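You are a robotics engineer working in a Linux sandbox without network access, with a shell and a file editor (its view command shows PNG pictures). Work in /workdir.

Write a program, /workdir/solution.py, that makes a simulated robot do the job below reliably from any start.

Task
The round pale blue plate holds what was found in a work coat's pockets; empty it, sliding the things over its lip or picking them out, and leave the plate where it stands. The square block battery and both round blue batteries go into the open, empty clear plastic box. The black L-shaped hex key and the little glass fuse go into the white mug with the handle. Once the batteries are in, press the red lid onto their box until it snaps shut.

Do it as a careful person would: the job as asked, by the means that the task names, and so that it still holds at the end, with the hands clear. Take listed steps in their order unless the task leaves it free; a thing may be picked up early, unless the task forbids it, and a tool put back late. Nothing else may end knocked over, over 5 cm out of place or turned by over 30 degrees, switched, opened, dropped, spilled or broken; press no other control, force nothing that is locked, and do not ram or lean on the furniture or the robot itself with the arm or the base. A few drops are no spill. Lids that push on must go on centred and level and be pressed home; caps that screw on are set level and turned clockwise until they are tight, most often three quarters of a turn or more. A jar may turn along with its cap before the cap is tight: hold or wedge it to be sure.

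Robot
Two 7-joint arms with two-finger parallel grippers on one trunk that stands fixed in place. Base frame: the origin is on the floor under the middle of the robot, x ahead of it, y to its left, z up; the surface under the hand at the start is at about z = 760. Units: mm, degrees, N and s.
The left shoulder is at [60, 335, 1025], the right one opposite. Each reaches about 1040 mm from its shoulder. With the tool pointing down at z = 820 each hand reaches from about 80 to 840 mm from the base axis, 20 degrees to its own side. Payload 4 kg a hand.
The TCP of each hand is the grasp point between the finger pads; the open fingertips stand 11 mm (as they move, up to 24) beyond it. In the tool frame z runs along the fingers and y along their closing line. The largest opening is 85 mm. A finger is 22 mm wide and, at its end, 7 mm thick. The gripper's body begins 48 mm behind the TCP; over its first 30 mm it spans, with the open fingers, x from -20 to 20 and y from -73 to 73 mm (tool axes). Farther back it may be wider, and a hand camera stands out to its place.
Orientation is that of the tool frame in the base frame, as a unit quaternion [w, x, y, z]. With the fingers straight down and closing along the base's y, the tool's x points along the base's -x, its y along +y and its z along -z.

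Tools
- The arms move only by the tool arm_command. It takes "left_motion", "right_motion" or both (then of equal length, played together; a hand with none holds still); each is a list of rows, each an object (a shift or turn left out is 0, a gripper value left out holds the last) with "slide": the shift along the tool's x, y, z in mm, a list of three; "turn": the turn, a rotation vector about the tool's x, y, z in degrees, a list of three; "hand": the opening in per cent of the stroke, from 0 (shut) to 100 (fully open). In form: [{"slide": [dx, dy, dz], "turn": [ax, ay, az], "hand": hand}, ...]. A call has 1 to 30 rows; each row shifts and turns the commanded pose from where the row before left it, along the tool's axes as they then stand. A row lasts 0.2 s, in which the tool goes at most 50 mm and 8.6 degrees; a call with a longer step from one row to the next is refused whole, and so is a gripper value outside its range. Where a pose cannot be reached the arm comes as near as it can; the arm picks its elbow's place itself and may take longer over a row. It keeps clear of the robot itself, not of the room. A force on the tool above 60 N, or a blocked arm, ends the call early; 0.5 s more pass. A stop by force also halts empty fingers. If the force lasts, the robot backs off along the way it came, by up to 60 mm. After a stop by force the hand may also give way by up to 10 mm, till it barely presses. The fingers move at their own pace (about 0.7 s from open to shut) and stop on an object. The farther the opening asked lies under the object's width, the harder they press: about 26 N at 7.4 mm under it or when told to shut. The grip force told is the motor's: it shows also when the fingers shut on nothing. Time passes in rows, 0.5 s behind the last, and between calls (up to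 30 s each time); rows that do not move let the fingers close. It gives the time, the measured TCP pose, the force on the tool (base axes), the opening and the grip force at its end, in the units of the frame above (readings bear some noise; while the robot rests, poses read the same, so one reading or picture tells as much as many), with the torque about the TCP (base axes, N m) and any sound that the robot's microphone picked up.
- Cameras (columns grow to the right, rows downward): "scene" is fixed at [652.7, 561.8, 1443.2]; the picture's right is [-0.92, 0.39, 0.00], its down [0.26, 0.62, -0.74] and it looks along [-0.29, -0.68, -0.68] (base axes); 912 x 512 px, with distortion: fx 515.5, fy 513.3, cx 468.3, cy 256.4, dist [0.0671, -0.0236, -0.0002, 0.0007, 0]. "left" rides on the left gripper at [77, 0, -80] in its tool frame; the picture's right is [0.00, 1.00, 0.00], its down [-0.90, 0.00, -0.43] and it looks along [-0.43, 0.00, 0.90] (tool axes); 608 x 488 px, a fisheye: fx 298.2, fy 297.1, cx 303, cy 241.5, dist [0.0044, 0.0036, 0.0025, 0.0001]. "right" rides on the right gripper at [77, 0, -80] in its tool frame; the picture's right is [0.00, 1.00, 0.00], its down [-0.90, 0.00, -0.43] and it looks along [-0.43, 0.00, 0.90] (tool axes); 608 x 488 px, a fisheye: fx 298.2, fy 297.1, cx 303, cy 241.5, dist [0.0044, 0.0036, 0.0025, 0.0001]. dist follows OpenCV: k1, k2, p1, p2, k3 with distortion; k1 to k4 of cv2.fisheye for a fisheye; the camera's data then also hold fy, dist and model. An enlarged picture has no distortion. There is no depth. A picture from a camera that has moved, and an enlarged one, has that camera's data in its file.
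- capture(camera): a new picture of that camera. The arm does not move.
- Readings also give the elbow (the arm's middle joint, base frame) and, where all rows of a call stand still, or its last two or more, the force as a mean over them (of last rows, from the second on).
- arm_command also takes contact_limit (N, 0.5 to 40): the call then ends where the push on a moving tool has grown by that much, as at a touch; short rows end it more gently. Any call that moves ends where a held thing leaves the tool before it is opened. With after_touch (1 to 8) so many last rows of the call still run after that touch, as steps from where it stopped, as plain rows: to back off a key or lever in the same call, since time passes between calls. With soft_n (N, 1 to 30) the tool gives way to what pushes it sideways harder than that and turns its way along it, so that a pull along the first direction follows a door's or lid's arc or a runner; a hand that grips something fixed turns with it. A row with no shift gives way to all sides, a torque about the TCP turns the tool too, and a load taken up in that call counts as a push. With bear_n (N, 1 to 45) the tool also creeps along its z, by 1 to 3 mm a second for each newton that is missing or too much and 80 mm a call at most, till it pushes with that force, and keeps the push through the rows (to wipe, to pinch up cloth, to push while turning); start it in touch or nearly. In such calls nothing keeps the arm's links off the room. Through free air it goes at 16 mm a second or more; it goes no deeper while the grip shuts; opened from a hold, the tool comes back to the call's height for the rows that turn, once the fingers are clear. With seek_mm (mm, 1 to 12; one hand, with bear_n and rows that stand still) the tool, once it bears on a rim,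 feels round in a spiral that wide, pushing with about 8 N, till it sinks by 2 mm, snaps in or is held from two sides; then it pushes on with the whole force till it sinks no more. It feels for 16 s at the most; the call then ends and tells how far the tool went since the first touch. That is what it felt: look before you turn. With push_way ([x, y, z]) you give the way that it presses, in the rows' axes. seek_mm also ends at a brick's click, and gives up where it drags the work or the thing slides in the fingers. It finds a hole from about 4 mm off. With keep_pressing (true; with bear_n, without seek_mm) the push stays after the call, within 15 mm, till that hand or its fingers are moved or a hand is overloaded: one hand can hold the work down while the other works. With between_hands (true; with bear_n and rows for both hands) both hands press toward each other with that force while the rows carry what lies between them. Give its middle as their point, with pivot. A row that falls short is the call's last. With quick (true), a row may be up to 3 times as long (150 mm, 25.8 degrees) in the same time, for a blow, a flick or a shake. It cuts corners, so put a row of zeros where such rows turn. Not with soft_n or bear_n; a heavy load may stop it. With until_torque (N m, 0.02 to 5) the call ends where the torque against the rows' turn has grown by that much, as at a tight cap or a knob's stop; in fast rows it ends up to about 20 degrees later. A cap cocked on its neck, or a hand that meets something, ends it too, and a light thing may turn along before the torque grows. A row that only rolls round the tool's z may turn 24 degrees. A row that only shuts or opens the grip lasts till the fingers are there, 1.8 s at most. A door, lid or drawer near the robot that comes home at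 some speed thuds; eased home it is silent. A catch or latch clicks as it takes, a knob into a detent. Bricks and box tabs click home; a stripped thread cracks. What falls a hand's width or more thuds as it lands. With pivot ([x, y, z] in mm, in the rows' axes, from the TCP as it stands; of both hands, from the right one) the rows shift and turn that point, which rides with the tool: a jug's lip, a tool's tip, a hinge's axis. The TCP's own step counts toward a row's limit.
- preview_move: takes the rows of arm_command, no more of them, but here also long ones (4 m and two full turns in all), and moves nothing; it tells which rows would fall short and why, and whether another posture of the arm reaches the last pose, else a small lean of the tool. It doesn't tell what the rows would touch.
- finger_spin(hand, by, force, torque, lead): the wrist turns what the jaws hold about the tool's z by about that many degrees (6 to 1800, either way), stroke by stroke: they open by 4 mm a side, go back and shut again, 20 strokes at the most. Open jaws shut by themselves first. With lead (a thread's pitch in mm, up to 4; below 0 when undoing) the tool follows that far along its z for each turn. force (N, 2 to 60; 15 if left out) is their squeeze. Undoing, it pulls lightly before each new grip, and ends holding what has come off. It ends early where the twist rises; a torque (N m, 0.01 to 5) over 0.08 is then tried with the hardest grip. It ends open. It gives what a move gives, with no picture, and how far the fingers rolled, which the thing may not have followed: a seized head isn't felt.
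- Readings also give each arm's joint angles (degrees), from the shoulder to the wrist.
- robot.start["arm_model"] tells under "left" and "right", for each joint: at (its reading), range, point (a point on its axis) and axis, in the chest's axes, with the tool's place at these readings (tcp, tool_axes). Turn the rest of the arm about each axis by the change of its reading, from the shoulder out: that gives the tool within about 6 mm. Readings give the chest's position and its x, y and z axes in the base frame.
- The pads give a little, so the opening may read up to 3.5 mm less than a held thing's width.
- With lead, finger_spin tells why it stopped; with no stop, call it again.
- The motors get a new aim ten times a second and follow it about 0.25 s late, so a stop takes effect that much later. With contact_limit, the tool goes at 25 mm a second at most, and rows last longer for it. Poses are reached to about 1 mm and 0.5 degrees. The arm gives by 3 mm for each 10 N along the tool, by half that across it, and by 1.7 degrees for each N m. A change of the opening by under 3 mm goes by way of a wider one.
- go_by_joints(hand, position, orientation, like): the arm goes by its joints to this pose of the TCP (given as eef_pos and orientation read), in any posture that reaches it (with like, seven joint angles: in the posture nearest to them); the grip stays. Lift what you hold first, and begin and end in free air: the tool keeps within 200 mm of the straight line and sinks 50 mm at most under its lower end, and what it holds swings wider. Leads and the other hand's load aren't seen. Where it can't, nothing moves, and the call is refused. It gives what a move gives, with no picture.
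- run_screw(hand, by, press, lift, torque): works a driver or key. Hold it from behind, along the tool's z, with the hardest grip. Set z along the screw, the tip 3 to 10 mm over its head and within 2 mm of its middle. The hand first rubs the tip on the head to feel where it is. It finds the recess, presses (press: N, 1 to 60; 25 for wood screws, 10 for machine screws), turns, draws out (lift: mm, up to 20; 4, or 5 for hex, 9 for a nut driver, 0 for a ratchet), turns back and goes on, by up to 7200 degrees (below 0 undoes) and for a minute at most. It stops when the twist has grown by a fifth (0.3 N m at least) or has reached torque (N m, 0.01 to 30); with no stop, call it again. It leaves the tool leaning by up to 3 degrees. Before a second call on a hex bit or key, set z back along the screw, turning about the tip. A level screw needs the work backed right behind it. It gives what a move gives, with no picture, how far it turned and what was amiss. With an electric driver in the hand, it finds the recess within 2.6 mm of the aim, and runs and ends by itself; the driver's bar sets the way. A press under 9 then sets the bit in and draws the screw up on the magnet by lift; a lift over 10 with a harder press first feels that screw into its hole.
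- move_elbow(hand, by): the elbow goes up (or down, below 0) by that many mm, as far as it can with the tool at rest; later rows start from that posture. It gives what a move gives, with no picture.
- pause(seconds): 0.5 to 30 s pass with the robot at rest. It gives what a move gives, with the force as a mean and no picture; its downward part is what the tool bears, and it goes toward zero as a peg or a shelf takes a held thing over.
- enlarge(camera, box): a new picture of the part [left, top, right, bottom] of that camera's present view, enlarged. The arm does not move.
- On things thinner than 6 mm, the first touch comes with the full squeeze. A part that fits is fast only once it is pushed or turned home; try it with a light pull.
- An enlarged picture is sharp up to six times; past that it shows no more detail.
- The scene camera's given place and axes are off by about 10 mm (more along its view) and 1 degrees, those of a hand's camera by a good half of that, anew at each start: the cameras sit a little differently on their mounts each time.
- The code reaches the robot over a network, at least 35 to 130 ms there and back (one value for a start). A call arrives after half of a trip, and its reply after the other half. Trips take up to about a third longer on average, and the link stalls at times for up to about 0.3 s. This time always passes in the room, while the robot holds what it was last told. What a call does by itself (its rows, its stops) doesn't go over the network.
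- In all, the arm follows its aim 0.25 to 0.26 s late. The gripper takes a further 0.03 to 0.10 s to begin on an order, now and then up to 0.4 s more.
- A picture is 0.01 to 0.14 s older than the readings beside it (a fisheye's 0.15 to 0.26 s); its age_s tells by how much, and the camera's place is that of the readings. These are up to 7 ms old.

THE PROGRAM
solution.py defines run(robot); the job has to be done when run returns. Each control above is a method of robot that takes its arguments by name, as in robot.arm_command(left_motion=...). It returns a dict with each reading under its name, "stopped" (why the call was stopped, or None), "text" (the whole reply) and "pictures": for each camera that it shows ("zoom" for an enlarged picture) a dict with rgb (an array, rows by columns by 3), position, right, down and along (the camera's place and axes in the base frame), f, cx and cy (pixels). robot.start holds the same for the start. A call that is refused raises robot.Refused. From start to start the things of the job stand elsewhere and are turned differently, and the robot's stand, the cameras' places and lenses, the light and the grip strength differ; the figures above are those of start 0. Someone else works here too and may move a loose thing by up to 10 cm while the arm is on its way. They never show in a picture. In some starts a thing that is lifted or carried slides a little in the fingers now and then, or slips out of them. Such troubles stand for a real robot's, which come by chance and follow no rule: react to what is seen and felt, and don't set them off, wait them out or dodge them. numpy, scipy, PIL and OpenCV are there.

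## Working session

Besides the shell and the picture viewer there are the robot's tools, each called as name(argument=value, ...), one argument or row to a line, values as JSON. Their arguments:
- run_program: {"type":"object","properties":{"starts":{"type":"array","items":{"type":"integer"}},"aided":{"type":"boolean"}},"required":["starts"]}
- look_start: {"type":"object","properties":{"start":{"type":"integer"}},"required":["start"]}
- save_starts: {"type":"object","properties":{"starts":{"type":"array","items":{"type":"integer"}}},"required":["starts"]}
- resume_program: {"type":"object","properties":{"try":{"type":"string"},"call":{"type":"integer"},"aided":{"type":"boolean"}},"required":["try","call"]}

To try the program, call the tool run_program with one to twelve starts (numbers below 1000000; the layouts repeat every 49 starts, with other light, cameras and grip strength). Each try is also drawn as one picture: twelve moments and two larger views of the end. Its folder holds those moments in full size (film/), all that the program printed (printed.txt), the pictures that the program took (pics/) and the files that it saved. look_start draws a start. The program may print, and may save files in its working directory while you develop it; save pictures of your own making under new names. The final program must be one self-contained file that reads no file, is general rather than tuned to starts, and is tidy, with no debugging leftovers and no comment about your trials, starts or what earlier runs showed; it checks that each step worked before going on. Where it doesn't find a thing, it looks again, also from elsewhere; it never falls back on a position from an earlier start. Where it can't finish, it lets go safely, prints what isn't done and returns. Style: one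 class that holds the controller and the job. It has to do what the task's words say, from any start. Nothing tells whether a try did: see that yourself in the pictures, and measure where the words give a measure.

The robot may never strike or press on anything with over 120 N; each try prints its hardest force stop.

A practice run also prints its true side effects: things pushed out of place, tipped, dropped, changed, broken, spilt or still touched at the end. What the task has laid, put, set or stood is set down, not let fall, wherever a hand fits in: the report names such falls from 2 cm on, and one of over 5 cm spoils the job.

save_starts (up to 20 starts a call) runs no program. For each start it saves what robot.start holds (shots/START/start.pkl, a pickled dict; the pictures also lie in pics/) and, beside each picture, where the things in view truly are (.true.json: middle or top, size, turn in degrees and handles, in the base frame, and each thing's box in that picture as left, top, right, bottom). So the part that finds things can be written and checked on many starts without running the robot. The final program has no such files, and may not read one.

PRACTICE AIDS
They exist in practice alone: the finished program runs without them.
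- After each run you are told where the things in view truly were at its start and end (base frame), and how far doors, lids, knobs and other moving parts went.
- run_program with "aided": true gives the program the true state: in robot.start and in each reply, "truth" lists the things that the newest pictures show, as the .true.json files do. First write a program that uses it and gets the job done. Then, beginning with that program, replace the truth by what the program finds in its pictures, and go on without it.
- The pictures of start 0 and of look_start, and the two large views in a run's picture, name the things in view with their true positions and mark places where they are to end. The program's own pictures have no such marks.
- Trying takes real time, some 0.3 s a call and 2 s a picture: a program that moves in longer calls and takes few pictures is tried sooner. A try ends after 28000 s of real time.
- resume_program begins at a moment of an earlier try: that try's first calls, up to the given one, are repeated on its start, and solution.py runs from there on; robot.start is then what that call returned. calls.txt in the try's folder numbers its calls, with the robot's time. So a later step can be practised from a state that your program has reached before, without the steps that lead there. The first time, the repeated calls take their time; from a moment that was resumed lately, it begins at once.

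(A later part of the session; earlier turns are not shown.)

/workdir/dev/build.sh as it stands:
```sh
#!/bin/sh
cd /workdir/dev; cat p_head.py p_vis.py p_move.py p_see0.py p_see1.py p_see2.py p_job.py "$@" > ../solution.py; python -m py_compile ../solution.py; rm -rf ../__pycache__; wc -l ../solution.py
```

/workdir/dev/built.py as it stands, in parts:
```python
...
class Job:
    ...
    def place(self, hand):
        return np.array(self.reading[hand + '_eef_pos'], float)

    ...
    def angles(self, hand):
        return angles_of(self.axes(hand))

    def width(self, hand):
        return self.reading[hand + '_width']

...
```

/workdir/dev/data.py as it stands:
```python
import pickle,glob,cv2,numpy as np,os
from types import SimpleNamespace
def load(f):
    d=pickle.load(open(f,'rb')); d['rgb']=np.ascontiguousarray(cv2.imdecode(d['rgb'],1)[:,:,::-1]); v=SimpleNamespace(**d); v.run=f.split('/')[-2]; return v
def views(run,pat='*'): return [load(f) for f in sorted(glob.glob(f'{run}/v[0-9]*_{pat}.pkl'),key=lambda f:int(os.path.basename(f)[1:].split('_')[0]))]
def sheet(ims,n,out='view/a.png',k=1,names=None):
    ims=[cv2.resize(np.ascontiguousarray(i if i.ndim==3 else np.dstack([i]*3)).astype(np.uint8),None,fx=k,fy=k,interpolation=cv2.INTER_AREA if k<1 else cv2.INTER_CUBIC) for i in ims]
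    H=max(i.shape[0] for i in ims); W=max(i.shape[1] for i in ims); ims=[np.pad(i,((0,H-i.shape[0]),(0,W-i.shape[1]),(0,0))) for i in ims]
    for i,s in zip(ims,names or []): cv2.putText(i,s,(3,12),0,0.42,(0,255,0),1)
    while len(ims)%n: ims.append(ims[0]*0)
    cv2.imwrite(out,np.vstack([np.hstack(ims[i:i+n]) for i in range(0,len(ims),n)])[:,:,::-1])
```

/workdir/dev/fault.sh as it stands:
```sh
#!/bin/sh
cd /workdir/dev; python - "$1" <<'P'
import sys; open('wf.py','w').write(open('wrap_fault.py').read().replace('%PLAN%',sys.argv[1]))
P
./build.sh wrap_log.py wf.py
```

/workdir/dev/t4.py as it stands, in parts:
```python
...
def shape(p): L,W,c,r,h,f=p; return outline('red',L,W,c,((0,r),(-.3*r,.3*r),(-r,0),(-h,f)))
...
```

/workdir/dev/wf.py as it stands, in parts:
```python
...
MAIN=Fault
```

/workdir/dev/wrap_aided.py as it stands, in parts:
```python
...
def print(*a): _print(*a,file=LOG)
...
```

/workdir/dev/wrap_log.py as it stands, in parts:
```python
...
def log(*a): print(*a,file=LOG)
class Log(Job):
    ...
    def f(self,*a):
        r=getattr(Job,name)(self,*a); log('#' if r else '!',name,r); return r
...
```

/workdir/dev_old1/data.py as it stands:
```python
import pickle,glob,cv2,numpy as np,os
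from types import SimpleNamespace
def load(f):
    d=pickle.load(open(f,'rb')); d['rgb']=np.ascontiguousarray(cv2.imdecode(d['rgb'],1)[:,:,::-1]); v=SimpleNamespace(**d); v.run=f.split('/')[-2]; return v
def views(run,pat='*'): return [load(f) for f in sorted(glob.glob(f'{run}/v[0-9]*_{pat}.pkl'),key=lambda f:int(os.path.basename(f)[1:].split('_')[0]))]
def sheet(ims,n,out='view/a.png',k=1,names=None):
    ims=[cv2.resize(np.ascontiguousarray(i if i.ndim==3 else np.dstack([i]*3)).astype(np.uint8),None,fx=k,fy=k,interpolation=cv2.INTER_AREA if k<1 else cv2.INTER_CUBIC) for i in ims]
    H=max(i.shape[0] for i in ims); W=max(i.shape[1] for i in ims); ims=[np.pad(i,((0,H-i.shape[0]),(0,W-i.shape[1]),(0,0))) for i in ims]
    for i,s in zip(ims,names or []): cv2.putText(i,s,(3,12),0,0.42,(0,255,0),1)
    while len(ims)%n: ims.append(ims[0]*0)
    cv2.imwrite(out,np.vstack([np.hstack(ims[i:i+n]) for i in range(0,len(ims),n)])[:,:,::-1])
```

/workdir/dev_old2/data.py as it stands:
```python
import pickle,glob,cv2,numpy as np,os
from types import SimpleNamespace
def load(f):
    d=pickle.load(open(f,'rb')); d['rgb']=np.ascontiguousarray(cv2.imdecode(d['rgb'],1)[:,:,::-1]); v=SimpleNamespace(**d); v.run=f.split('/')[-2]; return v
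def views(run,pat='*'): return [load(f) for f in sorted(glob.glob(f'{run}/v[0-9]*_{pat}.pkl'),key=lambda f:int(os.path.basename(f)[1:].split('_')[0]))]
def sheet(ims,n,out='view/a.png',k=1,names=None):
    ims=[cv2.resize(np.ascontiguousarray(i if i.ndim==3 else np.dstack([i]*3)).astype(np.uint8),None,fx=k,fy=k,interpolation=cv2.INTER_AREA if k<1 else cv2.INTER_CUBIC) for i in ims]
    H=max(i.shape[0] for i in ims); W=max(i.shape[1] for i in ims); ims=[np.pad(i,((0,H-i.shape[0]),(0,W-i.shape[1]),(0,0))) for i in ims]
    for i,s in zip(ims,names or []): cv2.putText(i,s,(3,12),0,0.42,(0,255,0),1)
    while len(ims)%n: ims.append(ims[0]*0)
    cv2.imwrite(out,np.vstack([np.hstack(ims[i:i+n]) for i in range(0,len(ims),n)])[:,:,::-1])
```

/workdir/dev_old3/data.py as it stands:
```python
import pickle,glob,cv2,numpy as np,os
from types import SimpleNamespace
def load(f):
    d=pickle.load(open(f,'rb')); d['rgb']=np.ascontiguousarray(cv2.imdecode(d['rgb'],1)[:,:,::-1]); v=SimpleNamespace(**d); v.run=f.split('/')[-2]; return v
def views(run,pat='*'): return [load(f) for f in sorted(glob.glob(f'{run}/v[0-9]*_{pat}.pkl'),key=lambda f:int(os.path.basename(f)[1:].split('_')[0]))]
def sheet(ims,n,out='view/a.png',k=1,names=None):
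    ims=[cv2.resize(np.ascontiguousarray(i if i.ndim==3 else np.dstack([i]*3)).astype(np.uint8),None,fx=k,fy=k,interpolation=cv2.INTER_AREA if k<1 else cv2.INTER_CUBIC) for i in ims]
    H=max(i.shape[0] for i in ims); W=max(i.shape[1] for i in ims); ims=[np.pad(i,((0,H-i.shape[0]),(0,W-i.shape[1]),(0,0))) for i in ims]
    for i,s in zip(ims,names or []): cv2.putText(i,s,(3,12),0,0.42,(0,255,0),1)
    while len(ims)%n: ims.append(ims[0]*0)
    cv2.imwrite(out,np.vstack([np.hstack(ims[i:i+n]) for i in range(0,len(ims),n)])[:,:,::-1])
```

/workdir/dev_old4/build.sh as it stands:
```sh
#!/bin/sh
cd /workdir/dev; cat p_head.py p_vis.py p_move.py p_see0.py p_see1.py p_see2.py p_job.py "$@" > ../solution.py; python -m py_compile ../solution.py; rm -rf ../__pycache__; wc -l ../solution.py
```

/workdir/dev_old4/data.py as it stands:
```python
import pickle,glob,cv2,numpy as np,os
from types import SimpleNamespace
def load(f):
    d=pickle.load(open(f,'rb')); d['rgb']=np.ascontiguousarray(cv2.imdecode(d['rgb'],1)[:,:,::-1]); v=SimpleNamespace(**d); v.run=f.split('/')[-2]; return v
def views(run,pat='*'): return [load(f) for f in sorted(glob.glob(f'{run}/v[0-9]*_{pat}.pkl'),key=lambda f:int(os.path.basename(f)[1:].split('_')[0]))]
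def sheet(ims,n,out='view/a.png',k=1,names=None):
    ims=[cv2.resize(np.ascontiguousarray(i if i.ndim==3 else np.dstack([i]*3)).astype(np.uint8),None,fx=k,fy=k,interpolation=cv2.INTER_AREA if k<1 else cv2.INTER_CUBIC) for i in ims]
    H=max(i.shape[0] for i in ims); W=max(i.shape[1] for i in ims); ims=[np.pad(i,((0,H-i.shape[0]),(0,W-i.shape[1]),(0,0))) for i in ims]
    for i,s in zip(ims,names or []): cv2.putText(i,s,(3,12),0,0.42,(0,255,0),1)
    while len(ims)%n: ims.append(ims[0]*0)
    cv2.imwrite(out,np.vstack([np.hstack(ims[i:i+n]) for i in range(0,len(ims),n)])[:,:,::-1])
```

```bash
cd /workdir; df -h /workdir | tail -1; free -g | head -2; du -sh runs; for r in runs/032_*; do echo == $r; ls $r | grep -v pkl | tr '\n' ' '; ls $r | wc -l; grep '^!' $r/log.txt | cut -c1-250; tail -3 $r/log.txt | cut -c1-200; done
```

```text
/dev/vda        252G  3.8G   78G   5% /
               total        used        free      shared  buff/cache   available
Mem:               3           0           3           0           0           3
2.1G	runs
== runs/032_start20
log.txt pics printed.txt solution.py 50
! DROPPED lid 0.0 [169.9 -80.8 155. ]
! lost lid [516.6 -98.2 915. ] 0.1 ['carry', 'lay_lid']
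! lay_lid False
! update 22_look_for_lid_l lid False [ 445.3 -100.1  803.8] 83.0 tilt 12.2 share 0.91 moved 71.4 err [1.8 2.5] -0.0 tilt 163 z [756.0, 821.0]
! on its back True 163
! tab grasp [102.3  -4.5  72. ] [-11.  -24.3  10.5] [ 217.5 -167.7   46.8] [178.3  76. ] cost 0.0 {'name': 'lid', 'centre': [443.0, -98.0, 789.0], 'size': [170.0, 98.0, 17.0], 'yaw': -97.0, 'tilt': 163, 'foot_top_z': [756.0, 821.0]}
! REFUSED go_by_joints it found no way there; nothing moved
! update 25_look_for_lid_l lid False [412.5 -92.5 805.5] 26.8 tilt 10.2 share 0.84 moved 146.6 err [0.7 2.5] -1.2 tilt 170 z [775.0, 811.0]
! pick_lid False
! on its back True 170
! tab grasp [137.3 -27.8  59.4] [-61.7 -33.   -1.6] [ 217.5 -167.7   46.8] [178.3  76. ] cost 0.0 {'name': 'lid', 'centre': [412.0, -90.0, 793.0], 'size': [170.0, 98.0, 17.0], 'yaw': -152.0, 'tilt': 170, 'foot_top_z': [775.0, 811.0]}
! REFUSED go_by_joints it found no way there; nothing moved
! update 28_look_for_lid_l lid False [615.9 -82.8 785.7] 124.2 tilt 9.1 share 0.89 moved 59.8 err [ 0.5 -1.4] 0.2 tilt 180 z [760.0, 777.0]
! pick_lid False
! on its back True 180
! tab grasp [213.1  -3.8  36.9] [ 34.1 -39.7   0.3] [ 217.5 -167.7   46.8] [178.3  76. ] cost 0.0 {'name': 'lid', 'centre': [615.0, -84.0, 768.0], 'size': [170.0, 98.0, 17.0], 'yaw': 124.0, 'tilt': 180, 'foot_top_z': [760.0, 777.0]}
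! REFUSED go_by_joints it found no way there; nothing moved
! update 31_look_for_lid_l lid False [ 512.7 -175.9  793.4] 9.3 tilt 9.8 share 0.86 moved 88.0 err [-0.9  2.3] 0.3 tilt 168 z [760.0, 798.0]
! pick_lid False
! on its back True 168
! tab grasp [ 246.2 -129.9   45. ] [-80.4 -55.8  -0.7] [ 217.5 -167.7   46.8] [178.3  76. ] cost 0.0 {'name': 'lid', 'centre': [514.0, -178.0, 779.0], 'size': [170.0, 98.0, 17.0], 'yaw': 9.0, 'tilt': 168, 'foot_top_z': [760.0, 798.0]}
! REFUSED go_by_joints it found no way there; nothing moved
! update 34_look_for_lid_l lid False [ 624.2 -115.7  786.8] 121.3 tilt 10.4 share 0.89 moved 67.0 err [-0.4  1.7] -0.7 tilt 180 z [760.0, 777.0]
! pick_lid False
! on its back True 180
! tab grasp [225.5 -33.8  37.9] [ 31.5 -37.   -0.1] [ 217.5 -167.7   46.8] [178.3  76. ] cost 0.0 {'name': 'lid', 'centre': [623.0, -117.0, 768.0], 'size': [170.0, 98.0, 17.0], 'yaw': -58.0, 'tilt': 180, 'foot_top_z': [760.0, 777.0]}
! REFUSED go_by_joints it found no way there; nothing moved
! update 37_look_for_lid_l lid False [ 538.5 -142.5  791.8] 19.0 tilt 11.0 share 0.82 moved 46.3 err [-0.3 -2.5] 0.0 tilt 172 z [759.0, 797.0]
! pick_lid False
! on its back True 172
! tab grasp [267.9 -85.8  39. ] [-66.3 -50.1  -6.9] [ 217.5 -167.7   46.8] [178.3  76. ] cost 0.0 {'name': 'lid', 'centre': [539.0, -145.0, 778.0], 'size': [170.0, 98.0, 17.0], 'yaw': -161.0, 'tilt': 172, 'foot_top_z': [759.0, 797.0]}
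! REFUSED go_by_joints it found no way there; nothing moved
! update 40_look_for_lid_l lid False [528.  -87.3 781.6] 167.5 tilt 0.8 share 0.85 moved 33.8 err [-0.   0.3] -0.5 tilt 180 z [760.0, 777.0]
! pick_lid False
! on its back True 180
! tab grasp [265.  -78.1  35.9] [-102.5  -40.7    0.2] [ 217.5 -167.7   46.8] [178.3  76. ] cost 0.0 {'name': 'lid', 'centre': [528.0, -87.0, 768.0], 'size': [170.0, 98.0, 17.0], 'yaw': 168.0, 'tilt': 180, 'foot_top_z': [760.0, 777.0]}
! REFUSED go_by_joints it found no way there; nothing moved
! update 43_look_for_lid_l lid False [ 532.6 -188.   797.4] 32.3 tilt 9.3 share 0.69 moved 90.9 err [-0.2 -1.1] 0.3 tilt 168 z [757.0, 808.0]
! pick_lid False
! on its back True 168
! tab grasp [ 248.8 -112.8   42.2] [-51.  -53.4  -8.7] [ 217.5 -167.7   46.8] [178.3  76. ] cost 0.0 {'name': 'lid', 'centre': [533.0, -189.0, 782.0], 'size': [170.0, 98.0, 17.0], 'yaw': -148.0, 'tilt': 168, 'foot_top_z': [757.0, 808.0]}
! REFUSED go_by_joints it found no way there; nothing moved
  675.1 l lower<turn_lid_over        [ 584.5 -153.   847.9] [-109   13    9] w 3.8 g 33.2 Fz -0.2 the force on the tool changed by as much as w
  676.3 l lower<turn_lid_over        [ 584.  -154.2  847.8] [-109   13    9] w 3.8 g 33.6 Fz 0.6 the force on the tool changed by as much as w
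  677.3 l grip<let_go                [ 583.9 -154.9  847.2] [-109   13   10] w 20.1 g 0.1 Fz 0.4 
== runs/032_start25
log.txt pics printed.txt solution.py 55
! DROPPED lid -0.9 [170.4 -75.8 145.9]
! lost lid [717.4 -93.  905.9] 0.0 ['carry', 'lay_lid']
! lay_lid False
! update 22_look_for_lid_l lid False [648.5 -97.2 804.5] 85.2 tilt 11.1 share 0.89 moved 68.8 err [2.1 2.6] -0.8 tilt 163 z [756.0, 821.0]
! on its back True 163
! tab grasp [103.2   1.1  69.8] [ -8.2 -23.8   9.5] [ 217.  -166.8   46.8] [178.4  76. ] cost 0.0 {'name': 'lid', 'centre': [646.0, -95.0, 789.0], 'size': [170.0, 98.0, 17.0], 'yaw': -94.0, 'tilt': 163, 'foot_top_z': [756.0, 821.0]}
! REFUSED go_by_joints it found no way there; nothing moved
! update 25_look_for_lid_l lid False [ 632.  -119.9  794.5] 47.5 tilt 21.2 share 0.75 moved 128.2 err [2.3 3.3] -1.5 tilt 158 z [760.0, 812.0]
! pick_lid False
! REFUSED go_by_joints it found no way there; nothing moved
! update 27_pick_lid_l lid False [ 636.  -119.4  797.9] 49.1 tilt 26.7 share 0.83 moved 4.1 err [-0.7  6. ] 0.1 tilt 158 z [760.0, 812.0]
! pick_lid False
! REFUSED go_by_joints it found no way there; nothing moved
! on its back True 158
! tab grasp [130.1 -30.1  58.8] [-43.2 -36.7   4.2] [ 217.  -166.8   46.8] [178.4  76. ] cost 0.0 {'name': 'lid', 'centre': [631.0, -116.0, 786.0], 'size': [170.0, 98.0, 17.0], 'yaw': -131.0, 'tilt': 158, 'foot_top_z': [760.0, 812.0]}
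! REFUSED go_by_joints it found no way there; nothing moved
! update 31_look_for_lid_l lid False [626.1 -51.2 805.7] 172.6 tilt 9.2 share 0.88 moved 141.1 err [ 2.  -0.6] -0.4 tilt 172 z [773.0, 816.0]
! pick_lid False
! on its back True 172
! tab grasp [ -1.4 -13.3  54. ] [-101.7  -44.8    7.4] [221.6   1.2  46.8] [178.4  76. ] cost 0.0 {'name': 'lid', 'centre': [628.0, -52.0, 795.0], 'size': [170.0, 98.0, 17.0], 'yaw': 173.0, 'tilt': 172, 'foot_top_z': [773.0, 816.0]}
! REFUSED go_by_joints it found no way there; nothing moved
! update 36_look_for_lid_l lid False [771.2 -13.7 789.7] 58.3 tilt 15.5 share 0.92 moved 87.1 err [ 0.3 -3.6] 0.3 tilt 174 z [760.0, 787.0]
! pick_lid False
! REFUSED go_by_joints it found no way there; nothing moved
! on its back True 174
! tab grasp [253.8  83.7  43.2] [-31.7 -46.    0.4] [ 217.  -166.8   46.8] [178.4  76. ] cost 0.0 {'name': 'lid', 'centre': [768.0, -12.0, 773.0], 'size': [170.0, 98.0, 17.0], 'yaw': 58.0, 'tilt': 174, 'foot_top_z': [760.0, 787.0]}
! REFUSED go_by_joints it found no way there; nothing moved
! update 39_look_for_lid_l lid False [725.8 -23.2 794.6] 30.4 tilt 12.3 share 0.86 moved 83.3 err [ 1.  -1.9] 0.4 tilt 169 z [756.0, 810.0]
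! pick_lid False
! on its back True 169
! tab grasp [247.4  46.4  37.2] [-53.6 -34.9 -10.2] [ 217.  -166.8   46.8] [178.4  76. ] cost 0.0 {'name': 'lid', 'centre': [724.0, -22.0, 783.0], 'size': [170.0, 98.0, 17.0], 'yaw': 30.0, 'tilt': 169, 'foot_top_z': [756.0, 810.0]}
! REFUSED go_by_joints it found no way there; nothing moved
! update 42_look_for_lid_l lid False [729.2 -18.9 794.5] 29.0 tilt 12.7 share 0.83 moved 86.0 err [ 1.5 -1.9] -0.0 tilt 169 z [756.0, 809.0]
! pick_lid False
! on its back True 169
! tab grasp [251.7  49.4  37.8] [-55.3 -36.1  -9.5] [ 217.  -166.8   46.8] [178.4  76. ] cost 0.0 {'name': 'lid', 'centre': [727.0, -18.0, 782.0], 'size': [170.0, 98.0, 17.0], 'yaw': 29.0, 'tilt': 169, 'foot_top_z': [756.0, 809.0]}
! REFUSED go_by_joints it found no way there; nothing moved
! update 45_look_for_lid_l lid False [731.8 -11.2 793.6] 27.9 tilt 11.5 share 0.80 moved 92.5 err [ 1. -2.] -0.1 tilt 170 z [757.0, 807.0]
! pick_lid False
! on its back True 170
! tab grasp [255.4  56.3  36.7] [-55.8 -37.9 -10.4] [ 217.  -166.8   46.8] [178.4  76. ] cost 0.0 {'name': 'lid', 'centre': [730.0, -10.0, 782.0], 'size': [170.0, 98.0, 17.0], 'yaw': 28.0, 'tilt': 170, 'foot_top_z': [757.0, 807.0]}
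! REFUSED go_by_joints it found no way there; nothing moved
! update 48_look_for_lid_l lid False [731.7  -7.5 793.8] 25.6 tilt 11.4 share 0.81 moved 96.1 err [ 0.9 -2.1] -0.4 tilt 170 z [757.0, 807.0]
! pick_lid False
! on its back True 170
! tab grasp [256.6  57.4  36.6] [-57.9 -38.7 -10.4] [ 217.  -166.8   46.8] [178.4  76. ] cost 0.0 {'name': 'lid', 'centre': [730.0, -6.0, 782.0], 'size': [170.0, 98.0, 17.0], 'yaw': 26.0, 'tilt': 170, 'foot_top_z': [757.0, 807.0]}
# update 50_pick_lid_l lid True [731.1  -6.  793.2] 25.6 tilt 8.6 share 0.86 moved 1.6 err [ 1.  -0.5] -0.4 tilt 170 z [757.0, 807.0]
! on its back True 170
! tab grasp [256.6  57.4  36.6] [-57.9 -38.7 -10.4] [ 217.  -166.8   46.8] [178.4  76. ] cost 0.0 {'name': 'lid', 'centre': [730.0, -6.0, 782.0], 'size': [170.0, 98.0, 17.0], 'yaw': 26.0, 'tilt': 170,
== runs/032_start3
calls.txt film film.png log.txt pics printed.txt solution.py 35
! DROPPED lid 0.2 [164.6   8.4 154.9]
! lost lid [511.8  -8.3 914.9] 0.1 ['carry', 'lay_lid']
! lay_lid False
! update 22_look_for_lid_l lid False [526.6 -16.9 791.6] 66.9 tilt 3.9 share 0.98 moved 17.2 err [ 0.  -0.4] -0.1 tilt 4 z [769.0, 794.0]
! lost lid [565.9 -31.1 809.7] 0.1 ['take', 'pick_lid']
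! pick_lid False
# press_lid True
  232.7 l park<run                   [439.2 290.7 965.4] [90  0  0] w 0.2 g 28.2 Fz -0.7 
  234.4 l swing<park                 [ 399.6  379.6 1050.3] [90  0  0] w 0.2 g 28.0 Fz 0.8 
== runs/032_start4
log.txt pics printed.txt solution.py 60
! DROPPED lid -0.9 [171.1 -83.4 146.8]
! lost lid [667.7 -50.  906.8] 0.0 ['carry', 'lay_lid']
! lay_lid False
! update 22_look_for_lid_l lid False [607.2 -62.6 802.2] 89.1 tilt 10.8 share 0.92 moved 61.6 err [1.6 2.2] 0.1 tilt 165 z [756.0, 817.0]
! on its back True 165
! tab grasp [105.7 -16.8  68.4] [ -4.7 -26.1   9.7] [ 216.9 -167.7   46.8] [178.5  76. ] cost 0.0 {'name': 'lid', 'centre': [605.0, -61.0, 787.0], 'size': [170.0, 98.0, 17.0], 'yaw': -91.0, 'tilt': 165, 'foot_top_z': [756.0, 817.0]}
! REFUSED go_by_joints it found no way there; nothing moved
! update 25_look_for_lid_l lid False [569.9 -81.5 794.7] 30.9 tilt 20.3 share 0.76 moved 141.6 err [5.6 3. ] -1.1 tilt 160 z [760.0, 809.0]
! pick_lid False
! on its back True 160
! tab grasp [145.6 -54.3  49.1] [-58.6 -38.3   0.4] [ 216.9 -167.7   46.8] [178.5  76. ] cost 0.0 {'name': 'lid', 'centre': [573.0, -76.0, 785.0], 'size': [170.0, 98.0, 17.0], 'yaw': -148.0, 'tilt': 160, 'foot_top_z': [760.0, 809.0]}
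! REFUSED go_by_joints it found no way there; nothing moved
! update 28_look_for_lid_l lid False [601.1 -36.  802.5] -178.9 tilt 20.0 share 0.87 moved 107.8 err [-2.1  2.1] 0.1 tilt 164 z [755.0, 825.0]
! pick_lid False
! on its back True 164
! tab grasp [ 27.1 -54.8  73.3] [-76.8 -42.8 -17.7] [221.3   0.3  46.8] [178.5  76. ] cost 0.0 {'name': 'lid', 'centre': [599.0, -34.0, 790.0], 'size': [170.0, 98.0, 17.0], 'yaw': -179.0, 'tilt': 164, 'foot_top_z': [755.0, 825.0]}
! REFUSED go_by_joints it found no way there; nothing moved
! update 31_look_for_lid_l lid False [746.9  22.9 780.7] 85.1 tilt 0.8 share 0.94 moved 82.8 err [-0.2  1.1] 0.1 tilt 180 z [760.0, 777.0]
! pick_lid False
! on its back True 180
! tab grasp [246.7  74.2  35.2] [ -5.1 -42.    0.2] [ 216.9 -167.7   46.8] [178.5  76. ] cost 0.0 {'name': 'lid', 'centre': [748.0, 23.0, 768.0], 'size': [170.0, 98.0, 17.0], 'yaw': 85.0, 'tilt': 180, 'foot_top_z': [760.0, 777.0]}
! REFUSED go_by_joints it found no way there; nothing moved
! update 34_look_for_lid_l lid False [678.3   2.2 780. ] 48.2 tilt 0.7 share 0.82 moved 60.1 err [-0.3  0.6] 0.2 tilt 180 z [760.0, 777.0]
! pick_lid False
! on its back True 180
! tab grasp [229.4  40.1  34.1] [-41.7 -43.6  -0.5] [ 216.9 -167.7   46.8] [178.5  76. ] cost 0.0 {'name': 'lid', 'centre': [679.0, 2.0, 768.0], 'size': [170.0, 98.0, 17.0], 'yaw': 48.0, 'tilt': 180, 'foot_top_z': [760.0, 777.0]}
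! REFUSED go_by_joints it found no way there; nothing moved
! update 37_look_for_lid_l lid False [684.2  46.4 790.4] -5.1 tilt 10.3 share 0.91 moved 99.4 err [ 0.4 -1.6] -0.1 tilt 172 z [758.0, 797.0]
! pick_lid False
! on its back True 172
! tab grasp [107.   31.   52.1] [-93.  -38.8  -3.6] [221.3   0.3  46.8] [178.5  76. ] cost 26.2 {'name': 'lid', 'centre': [684.0, 48.0, 778.0], 'size': [170.0, 98.0, 17.0], 'yaw': -5.0, 'tilt': 172, 'foot_top_z': [758.0, 797.0]}
! REFUSED go_by_joints it found no way there; nothing moved
! update 40_look_for_lid_l lid False [708.  -50.1 792. ] 174.7 tilt 4.2 share 0.00 moved 0.0 err [56.4 54.1] -82.3 tilt 90 z [760.0, 858.0]
! pick_lid False
! update 46_pick_lid_l lid False [708.  -50.1 792. ] 174.7 tilt 4.2 share 0.00 moved 0.0 err [56.4 54.1] -82.3 tilt 90 z [760.0, 858.0]
! pick_lid False
! update 51_pick_lid_l lid False [708.  -50.1 792. ] 174.7 tilt 4.2 share 0.00 moved 0.0 err [56.4 54.1] -82.3 tilt 90 z [760.0, 858.0]
! pick_lid False
  641.4 l grip<pick_lid              [ 720.9  -43.  1010.3] [135  20   0] w 29.8 g 0.1 Fz -0.9 
  644.6 l swing<pick_lid             [689.2 -10.2 915.3] [174  17  -3] w 29.8 g 0.0 Fz -1.6 
  645.5 l pick_lid<f                 [687.2 -10.6 887.2] [174  17  -4] w 29.8 g 0.0 Fz 1.3 
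```

```bash
cd /workdir; ls -l --time-style=full-iso runs/032_*/log.txt runs/032_*/solution.py runs/032_*/printed.txt | cut -c25-120; for r in runs/030_*; do tail -1 $r/log.txt | cut -c1-40; done; grep -n -A22 'tab grasp \[213.1' runs/032_start20/log.txt | cut -c1-230 | tail -22; for r in runs/025_start69 runs/025_start107; do ls $r | head -5 | tr '\n' ' '; tail -1 $r/log.txt; done
```

```text
 35202 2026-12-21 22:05:19.792284483 +0000 runs/032_start20/log.txt
     0 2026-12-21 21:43:57.895830916 +0000 runs/032_start20/printed.txt
 71798 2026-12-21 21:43:57.516083887 +0000 runs/032_start20/solution.py
 36000 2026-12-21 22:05:18.639773399 +0000 runs/032_start25/log.txt
     0 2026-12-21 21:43:51.097422413 +0000 runs/032_start25/printed.txt
 71798 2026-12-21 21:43:50.753543520 +0000 runs/032_start25/solution.py
 12681 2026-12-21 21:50:01.632746299 +0000 runs/032_start3/log.txt
     6 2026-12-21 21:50:01.632746299 +0000 runs/032_start3/printed.txt
 71798 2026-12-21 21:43:56.885054524 +0000 runs/032_start3/solution.py
 31590 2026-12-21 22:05:18.982319728 +0000 runs/032_start4/log.txt
     0 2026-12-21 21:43:56.848551160 +0000 runs/032_start4/printed.txt
 71798 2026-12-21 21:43:56.480274340 +0000 runs/032_start4/solution.py
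  851.0 l swing<park                 [ 3
  648.2 l swing<park                 [ 4
  492.3 l swing<park                 [ 3
  460.7 l swing<park                 [ 3
153-  276.7 l turn_lid_over<pick_lid     [577.6 -75.7 963.4] [127  20   9] w 29.5 g 0.1 Fz 0.0 
154-  280.6 l swing<turn_lid_over        [559.9 -21.5 965.4] [ 34 -40   0] w 29.5 g 0.1 Fz 0.2 
155-  281.8 l turn_lid_over<pick_lid     [559.5 -19.6 896.5] [ 34 -40   0] w 29.5 g 0.1 Fz 0.5 
156-  285.2 l turn_lid_over<pick_lid     [560.7 -21.8 827.4] [ 34 -40   0] w 29.5 g 0.0 Fz 0.6 
157-  286.0 l settle<turn_lid_over       [559.6 -22.1 825.5] [ 34 -40   0] w 29.5 g 0.0 Fz 0.6 
158-  286.9 l settle<turn_lid_over       [559.5 -20.7 824.3] [ 34 -40   0] w 29.5 g 0.1 Fz 0.5 
159-  291.2 l lower<turn_lid_over        [558.2 -21.5 791.8] [ 34 -40   0] w 29.5 g 0.0 Fz 0.7 the force on the tool changed by as much as w
160-  292.0 l turn_lid_over<pick_lid     [558.5 -21.3 793.6] [ 34 -40   0] w 29.5 g 0.1 Fz 0.4 
161-  293.2 l grip<take                  [558.6 -21.3 793.7] [ 34 -40   0] w 3.4 g 33.3 Fz 0.6 
162-  294.6 l take<turn_lid_over         [558.8 -20.7 814.3] [ 34 -39   0] w 3.4 g 32.8 Fz -0.3 
163-  295.5 l grip<carry                 [558.7 -21.2 814.3] [ 34 -39   0] w 3.4 g 33.2 Fz -0.8 
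164-  297.3 l carry<carry                [557.4 -20.5 964.9] [ 34 -39   0] w 3.4 g 33.4 Fz -0.8 
165-! REFUSED go_by_joints it found no way there; nothing moved
166-  302.6 l swing<carry                [ 564.3 -165.5  964.5] [160  62  -1] w 3.4 g 33.6 Fz 0.5 
167-  305.6 l swing<carry                [ 564.5 -184.9  964. ] [178  76  -1] w 3.4 g 33.5 Fz 0.4 
168-  306.8 l carry<carry                [ 563.8 -185.4  878.8] [178  76   0] w 3.4 g 33.5 Fz 0.0 
169-  311.8 l lower<turn_lid_over        [ 564.7 -185.5  812.2] [178  76  -1] w 3.4 g 33.8 Fz -0.4 
170-  313.4 l lower<turn_lid_over        [ 564.5 -185.9  807.1] [178  76  -1] w 3.4 g 33.8 Fz 0.9 the force on the tool changed by as much as w
171-  314.4 l grip<let_go                [ 564.5 -185.8  806.9] [177  76  -1] w 19.9 g 0.0 Fz -0.2 
172-  318.6 l turn_lid_over<pick_lid     [ 477.3 -183.4  828.8] [178  76   0] w 19.9 g 0.1 Fz -1.0 
173-  320.0 l turn_lid_over<pick_lid     [ 478.  -182.2  927.9] [178  76  -1] w 19.9 g 0.0 Fz 0.0 
174-  321.4 l grip<look_down             [ 477.8 -182.7  928.3] [178  76  -1] w 85.1 g 0.1 Fz 0.7 
calls.txt film film.png log.txt pics   735.8 l travel<park                  [ 379.9  376.8 1080.4] [90.  0.  0.] w 23.5 g 0.1 Fz 0.2 J [ -74   28  -98   96 -152  -87 -115] E 1397 
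calls.txt film film.png log.txt pics   731.3 l travel<park                  [ 376.4  382.8 1080.1] [90.  0. -0.] w 0.0 g 27.4 Fz -1.0 J [110 -47  61 100  41 102  42] E 1313 
```

```bash
cd /workdir/dev
cat > wrap_turn.py <<'P'


class Stop(Exception): pass
class Turn(MAIN):
    film=False; k=0; calls=0
    def call(self,control,**a):
        r=super().call(control,**a); self.calls+=1
        if self.film and control in('arm_command','go_by_joints') and self.place('left')[2]<900 and self.angles('left')[1]>55:
            s=self.robot.start['pictures']['scene']; p=self.lid_home.at+[-30,0,20]-np.array(s['position']); d=p@np.array(s['along'])
            u,v=s['cx']+s['f']*(p@np.array(s['right']))/d,s['cy']+s['f']*(p@np.array(s['down']))/d
            z=self.robot.enlarge(camera='scene',box=[int(u-110),int(v-70),int(u+110),int(v+70)]); self.calls+=1
            cv2.imwrite('z%02d.png'%self.k,z['pictures']['zoom']['rgb'][:,:,::-1])
            log('! z',self.k,self.place('left'),self.width('left'),[(x['centre'],x['yaw'],x.get('tilt'),x['foot_top_z']) for x in z.get('truth',[]) if x['name']=='lid']); self.k+=1
        return r
    def lower(self,hand,z,past,*a):
        if self.film and self.angles('left')[1]>55:
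            log('! SNAP',self.calls); pickle.dump({k:v for k,v in vars(self).items() if k not in('robot','survey','reading')},open('state.pkl','wb'))
        return super().lower(hand,z,past,*a)
    def turn_lid_over(self,hand):
        self.film=True; super().turn_lid_over(hand); raise Stop
def run(robot):
    try: Turn(robot).run()
    except Stop: pass
    except Exception: log('! EXC',traceback.format_exc())
P
./fault.sh "dict(drop=['lid'],frac=[0],p=1,skip=['cell','fuse','key'])"; ./build.sh wrap_log.py wf.py wrap_turn.py
```

```text
1311 ../solution.py
1335 ../solution.py
```

run_program(
  starts=[20],
  aided=true,
)

```text
start 20: the program ran to its end; ended at 188 s after 137 calls; force stops 0; side effects: none; picture: runs/033_start20/film.png
truly, at the start (base frame, mm): block battery middle [379.0, -53.0, 788.0], turned -90.0 degrees; food box middle [465.0, 287.0, 797.0], turned 91.0 degrees; aa battery middle [328.0, 8.0, 771.0], turned -94.0 degrees; aa battery middle [297.0, -32.0, 772.0], turned -88.0 degrees; glass fuse middle [389.0, 17.0, 767.0], turned -90.0 degrees; mug middle [384.0, -290.0, 807.0], turned 98.0 degrees; hex key middle [351.0, -20.0, 767.0], turned 0.0 degrees; lid middle [560.0, -100.0, 778.0], turned -90.0 degrees; plate middle [347.0, -18.0, 774.0], turned -90.0 degrees; extension lead coupler middle [482.0, 29.0, 768.0], turned -57.0 degrees; extension lead plug middle [523.0, 61.0, 768.0], turned -51.0 degrees; kitchen scale middle [570.0, -290.0, 769.0], turned -90.0 degrees; black extension lead middle [401.0, 122.0, 765.0]; kitchen scale tare button middle [484.0, -345.0, 779.0], slid to -0.0 (shut 0.0, open 2.0); brown wire middle [229.0, -81.0, 762.0]; white wire middle [222.0, -88.0, 762.0]
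truly, at the end (base frame, mm): food box middle [466.0, 288.0, 796.0], turned 92.0 degrees; aa battery middle [327.0, 8.0, 772.0], turned -94.0 degrees; aa battery middle [297.0, -32.0, 772.0], turned -88.0 degrees; glass fuse middle [389.0, 17.0, 767.0], turned -90.0 degrees; mug middle [384.0, -290.0, 807.0], turned 98.0 degrees; hex key middle [351.0, -20.0, 767.0], turned 0.0 degrees; lid middle [466.0, 288.0, 826.0], turned -88.0 degrees; kitchen scale tare button middle [484.0, -345.0, 779.0], slid to -0.0 (shut 0.0, open 2.0); flex bracket middle [336.0, 388.0, 770.0], turned -90.0 degrees; used cotton swab middle [409.0, 437.0, 765.0], turned -69.0 degrees; silicone repair mat middle [368.0, 428.0, 763.0], turned -90.0 degrees; opened phone middle [307.0, 397.0, 767.0], turned -90.0 degrees; sensor ribbon middle [311.0, 453.0, 775.0]; screen flex cable middle [294.0, 378.0, 770.0], turned -90.0 degrees; board flex cable middle [293.0, 399.0, 770.0], turned -90.0 degrees; phone battery middle [295.0, 397.0, 768.0], turned -90.0 degrees
truly, parts that move: kitchen scale tare button slides from 0 (shut) to 2 (open) mm: -0 at the start, -0 to -0 on the way, -0 at the end; tweezer leaf turns from 3 (shut) to 0 (open) degrees: 3.2 at the start, 3.2 to 3.2 on the way, 3.2 at the end; screwdriver swivel cap turns from 0 (shut) to 360 (open) degrees: 0 at the start, 0 to 0 on the way, 0 at the end
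Done.
```

```bash
cd /workdir; grep '^!' runs/033_*/log.txt | cut -c1-220; cd dev; python -c "
from data import *
F=sorted(glob.glob('../runs/033_start20/z*.png')); I=[cv2.imread(f)[:,:,::-1] for f in F]; print(I[0].shape); sheet(I[-6:],3,'../view/a.png',440/I[0].shape[1],[f[-7:] for f in F[-6:]])"
```

```text
! DROPPED lid 0.0 [170.  -79.6 155. ]
! lost lid [516.8 -97.1 915. ] 0.0 ['carry', 'lay_lid']
! lay_lid FalseTraceback (most recent call last):
  File "<string>", line 3, in <module>
    F=sorted(glob.glob('../runs/033_start20/z*.png')); I=[cv2.imread(f)[:,:,::-1] for f in F]; print(I[0].shape); sheet(I[-6:],3,'../view/a.png',440/I[0].shape[1],[f[-7:] for f in F[-6:]])
                                                                                                     ~^^^
IndexError: list index out of range
```

View /workdir/view/a.png

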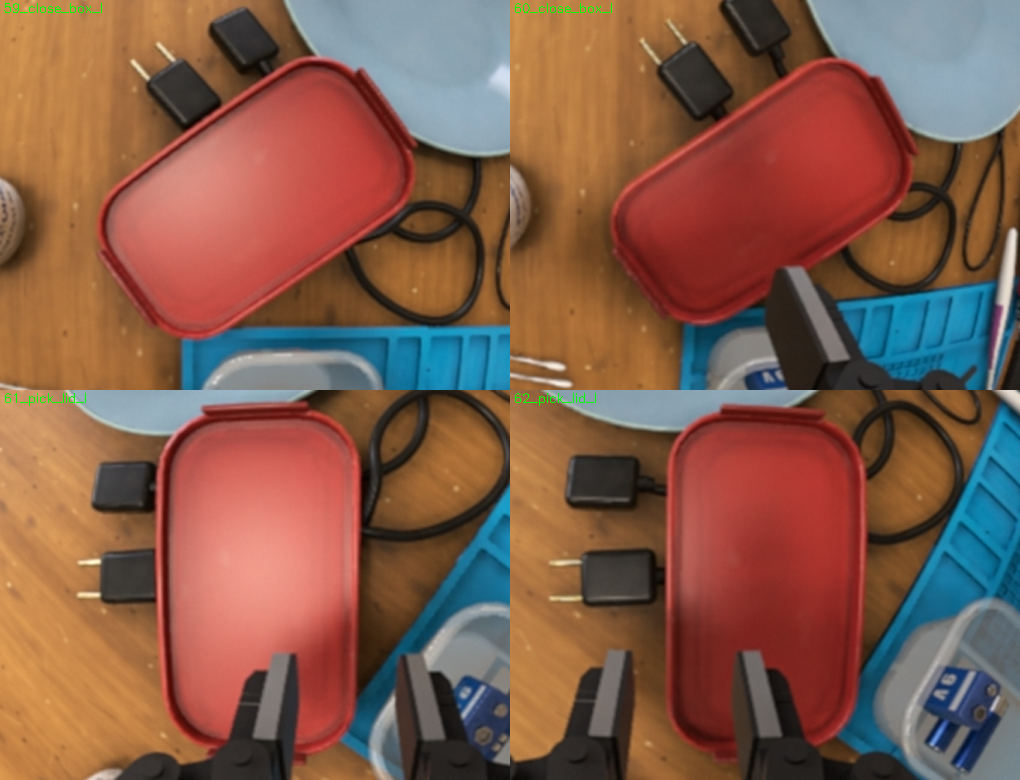

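```bash
cd /workdir/dev; ./fault.sh "dict(drop=['lid'],frac=[-0.9],p=1,skip=['cell','fuse','key'])"; ./build.sh wrap_log.py wf.py wrap_turn.py
```

```text
1311 ../solution.py
1335 ../solution.py
```

run_program(
  starts=[25,4],
  aided=true,
)

```text
start 25: the program ran to its end; ended at 198 s after 131 calls; force stops 0; side effects: none; picture: runs/034_start25/film.png
truly, at the start (base frame, mm): block battery middle [579.0, -53.0, 788.0], turned -90.0 degrees; food box middle [640.0, 290.0, 797.0], turned -90.0 degrees; aa battery middle [528.0, 6.0, 771.0], turned -94.0 degrees; aa battery middle [497.0, -32.0, 772.0], turned -88.0 degrees; glass fuse middle [589.0, 17.0, 767.0], turned -90.0 degrees; mug middle [470.0, -335.0, 807.0], turned -48.0 degrees; hex key middle [551.0, -20.0, 767.0], turned 0.0 degrees; precision screwdriver middle [427.0, 184.0, 772.0], turned 10.0 degrees; screwdriver swivel cap middle [430.0, 117.0, 769.0], turned to 0.0 degrees (shut 0.0, open 360.0); old toothbrush middle [448.0, 251.0, 771.0], turned -79.0 degrees; thin black cable middle [473.0, 100.0, 763.0]; white wire middle [422.0, -88.0, 762.0]; brown wire middle [429.0, -81.0, 762.0]; red wire tangle middle [408.0, -82.0, 762.0], turned -89.0 degrees; tweezer leaf middle [490.0, 311.0, 767.0], turned to 3.2 degrees (shut 3.0, open 0.0); bent tweezers middle [495.0, 319.0, 763.0], turned 41.0 degrees
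truly, at the end (base frame, mm): food box middle [640.0, 290.0, 796.0], turned -90.0 degrees; aa battery middle [528.0, 6.0, 772.0], turned -94.0 degrees; aa battery middle [497.0, -32.0, 772.0], turned -88.0 degrees; mug middle [470.0, -335.0, 807.0], turned -48.0 degrees; hex key middle [551.0, -20.0, 767.0], turned 0.0 degrees; lid middle [625.0, -118.0, 787.0], turned -131.0 degrees; kitchen scale middle [770.0, -290.0, 769.0], turned -90.0 degrees; extension lead coupler middle [682.0, 29.0, 768.0], turned -57.0 degrees; extension lead plug middle [723.0, 61.0, 768.0], turned -51.0 degrees; alcohol dispenser middle [840.0, 140.0, 801.0], turned -90.0 degrees; kitchen scale tare button middle [684.0, -345.0, 779.0], slid to -0.0 (shut 0.0, open 2.0); plate middle [547.0, -18.0, 774.0], turned -90.0 degrees; desk lamp middle [1001.0, -290.0, 988.0], turned -90.0 degrees; black extension lead middle [601.0, 122.0, 765.0]; desk lamp switch middle [1073.0, -337.0, 782.0], slid to -0.0 (shut 0.0, open 2.0); clean cotton swab middle [830.0, 241.0, 762.0], turned -10.0 degrees
truly, parts that move: screwdriver swivel cap turns from 0 (shut) to 360 (open) degrees: 0 at the start, 0 to 0 on the way, 0 at the end; tweezer leaf turns from 3 (shut) to 0 (open) degrees: 3.2 at the start, 3.2 to 3.2 on the way, 3.2 at the end; kitchen scale tare button slides from 0 (shut) to 2 (open) mm: -0 at the start, -0 to -0 on the way, -0 at the end; desk lamp switch slides from 0 (shut) to 2 (open) mm: -0 at the start, -0 to -0 on the way, -0 at the end

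start 4: the program ran to its end; ended at 200 s after 136 calls; force stops 0; side effects: none; picture: runs/034_start4/film.png
truly, at the start (base frame, mm): block battery middle [529.0, -3.0, 788.0], turned -90.0 degrees; food box middle [590.0, 340.0, 797.0], turned -90.0 degrees; aa battery middle [478.0, 56.0, 771.0], turned -94.0 degrees; aa battery middle [447.0, 18.0, 772.0], turned -88.0 degrees; glass fuse middle [539.0, 67.0, 767.0], turned -90.0 degrees; mug middle [405.0, -309.0, 807.0], turned 91.0 degrees; hex key middle [501.0, 30.0, 767.0], turned 0.0 degrees; cross bit middle [374.0, 292.0, 775.0], turned 10.0 degrees; precision screwdriver middle [377.0, 234.0, 772.0], turned 10.0 degrees; old toothbrush middle [398.0, 301.0, 771.0], turned -79.0 degrees; screwdriver swivel cap middle [380.0, 167.0, 769.0], turned to 0.0 degrees (shut 0.0, open 360.0); plate middle [497.0, 32.0, 774.0], turned -90.0 degrees; thin black cable middle [423.0, 150.0, 763.0]; tweezer leaf middle [440.0, 361.0, 767.0], turned to 3.2 degrees (shut 3.0, open 0.0); brown wire middle [379.0, -31.0, 762.0]; white wire middle [372.0, -38.0, 762.0]
truly, at the end (base frame, mm): block battery middle [589.0, 341.0, 794.0], turned -1.0 degrees; food box middle [590.0, 340.0, 796.0], turned -90.0 degrees; aa battery middle [478.0, 56.0, 772.0], turned -94.0 degrees; aa battery middle [447.0, 18.0, 772.0], turned -88.0 degrees; glass fuse middle [539.0, 67.0, 767.0], turned -90.0 degrees; mug middle [405.0, -309.0, 807.0], turned 91.0 degrees; hex key middle [501.0, 30.0, 767.0], turned 0.0 degrees; lid middle [566.0, -47.0, 793.0], turned -140.0 degrees; extension lead coupler middle [632.0, 79.0, 768.0], turned -57.0 degrees; extension lead plug middle [673.0, 111.0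, 768.0], turned -51.0 degrees; kitchen scale middle [720.0, -240.0, 769.0], turned -90.0 degrees; alcohol dispenser middle [790.0, 190.0, 801.0], turned -90.0 degrees; plate middle [497.0, 32.0, 774.0], turned -90.0 degrees; kitchen scale tare button middle [634.0, -295.0, 779.0], slid to -0.0 (shut 0.0, open 2.0); black extension lead middle [551.0, 172.0, 765.0]; desk lamp middle [951.0, -240.0, 988.0], turned -90.0 degrees
truly, parts that move: screwdriver swivel cap turns from 0 (shut) to 360 (open) degrees: 0 at the start, 0 to 0 on the way, 0 at the end; tweezer leaf turns from 3 (shut) to 0 (open) degrees: 3.2 at the start, 3.2 to 3.2 on the way, 3.2 at the end; kitchen scale tare button slides from 0 (shut) to 2 (open) mm: -0 at the start, -0 to -0 on the way, -0 at the end
```

```bash
cd /workdir; grep -h '^!' runs/034_*/log.txt | cut -c1-220; cd dev; python -c "
from data import *
F=sorted(glob.glob('../runs/034_start4/z*.png'))[-3:]+sorted(glob.glob('../runs/034_start25/z*.png'))[-3:]; I=[cv2.imread(f)[:,:,::-1] for f in F]; print(I[0].shape); sheet(I[-6:],3,'../view/a.png',440/I[0].shape[1],[f[-14:] for f in F[-6:]])"
```

```text
! DROPPED lid -0.9 [171.5 -74.9 145.6]
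! lost lid [718.6 -91.9 905.6] 0.0 ['carry', 'lay_lid']
! lay_lid False
! update 22_look_for_lid_l lid False [ 654.6 -106.7  803.4] 88.7 tilt 10.5 share 0.88 moved 65.6 err [2.6 2.7] -0.3 tilt 164 z [756.0, 819.0]
! on its back True 164
! tab grasp [104.3 -10.4  70.5] [ -4.8 -24.   10. ] [ 217.2 -166.7   46.8] [178.6  76. ] cost 0.0 {'name': 'lid', 'centre': [652.0, -104.0, 787.0], 'size': [170.0, 98.0, 17.0], 'yaw': -91.0, 'tilt': 164, 'foot_top_z': [7
! REFUSED go_by_joints it found no way there; nothing moved
! update 25_look_for_lid_l lid False [ 626.  -121.1  796.1] 47.3 tilt 20.9 share 0.75 moved 134.3 err [1.7 2.8] -1.7 tilt 157 z [760.0, 814.0]
! DROPPED lid -0.9 [169.9 -81.8 146.3]
! lost lid [666.5 -48.8 906.3] 0.1 ['carry', 'lay_lid']
! lay_lid False
! update 22_look_for_lid_l lid False [602.4 -53.4 802.7] 86.4 tilt 10.5 share 0.76 moved 64.0 err [1.3 1.5] -0.6 tilt 164 z [756.0, 819.0]
! on its back True 164
! tab grasp [107.1  -6.7  68.6] [ -7.1 -24.1   8.9] [ 216.4 -167.6   46.8] [178.3  76. ] cost 0.0 {'name': 'lid', 'centre': [601.0, -52.0, 787.0], 'size': [170.0, 98.0, 17.0], 'yaw': -93.0, 'tilt': 164, 'foot_top_z': [75
! REFUSED go_by_joints it found no way there; nothing moved
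! update 25_look_for_lid_l lid False [565.3 -48.3 805.8] 38.5 tilt 8.3 share 0.78 moved 142.5 err [1.4 0.6] -1.5 tilt 172 z [778.0, 809.0]Traceback (most recent call last):
  File "<string>", line 3, in <module>
    F=sorted(glob.glob('../runs/034_start4/z*.png'))[-3:]+sorted(glob.glob('../runs/034_start25/z*.png'))[-3:]; I=[cv2.imread(f)[:,:,::-1] for f in F]; print(I[0].shape); sheet(I[-6:],3,'../view/a.png',440/I[0].shape[1],[f[-14:] for f in F[-6:]])
                                                                                                                                                              ~^^^
IndexError: list index out of range
```

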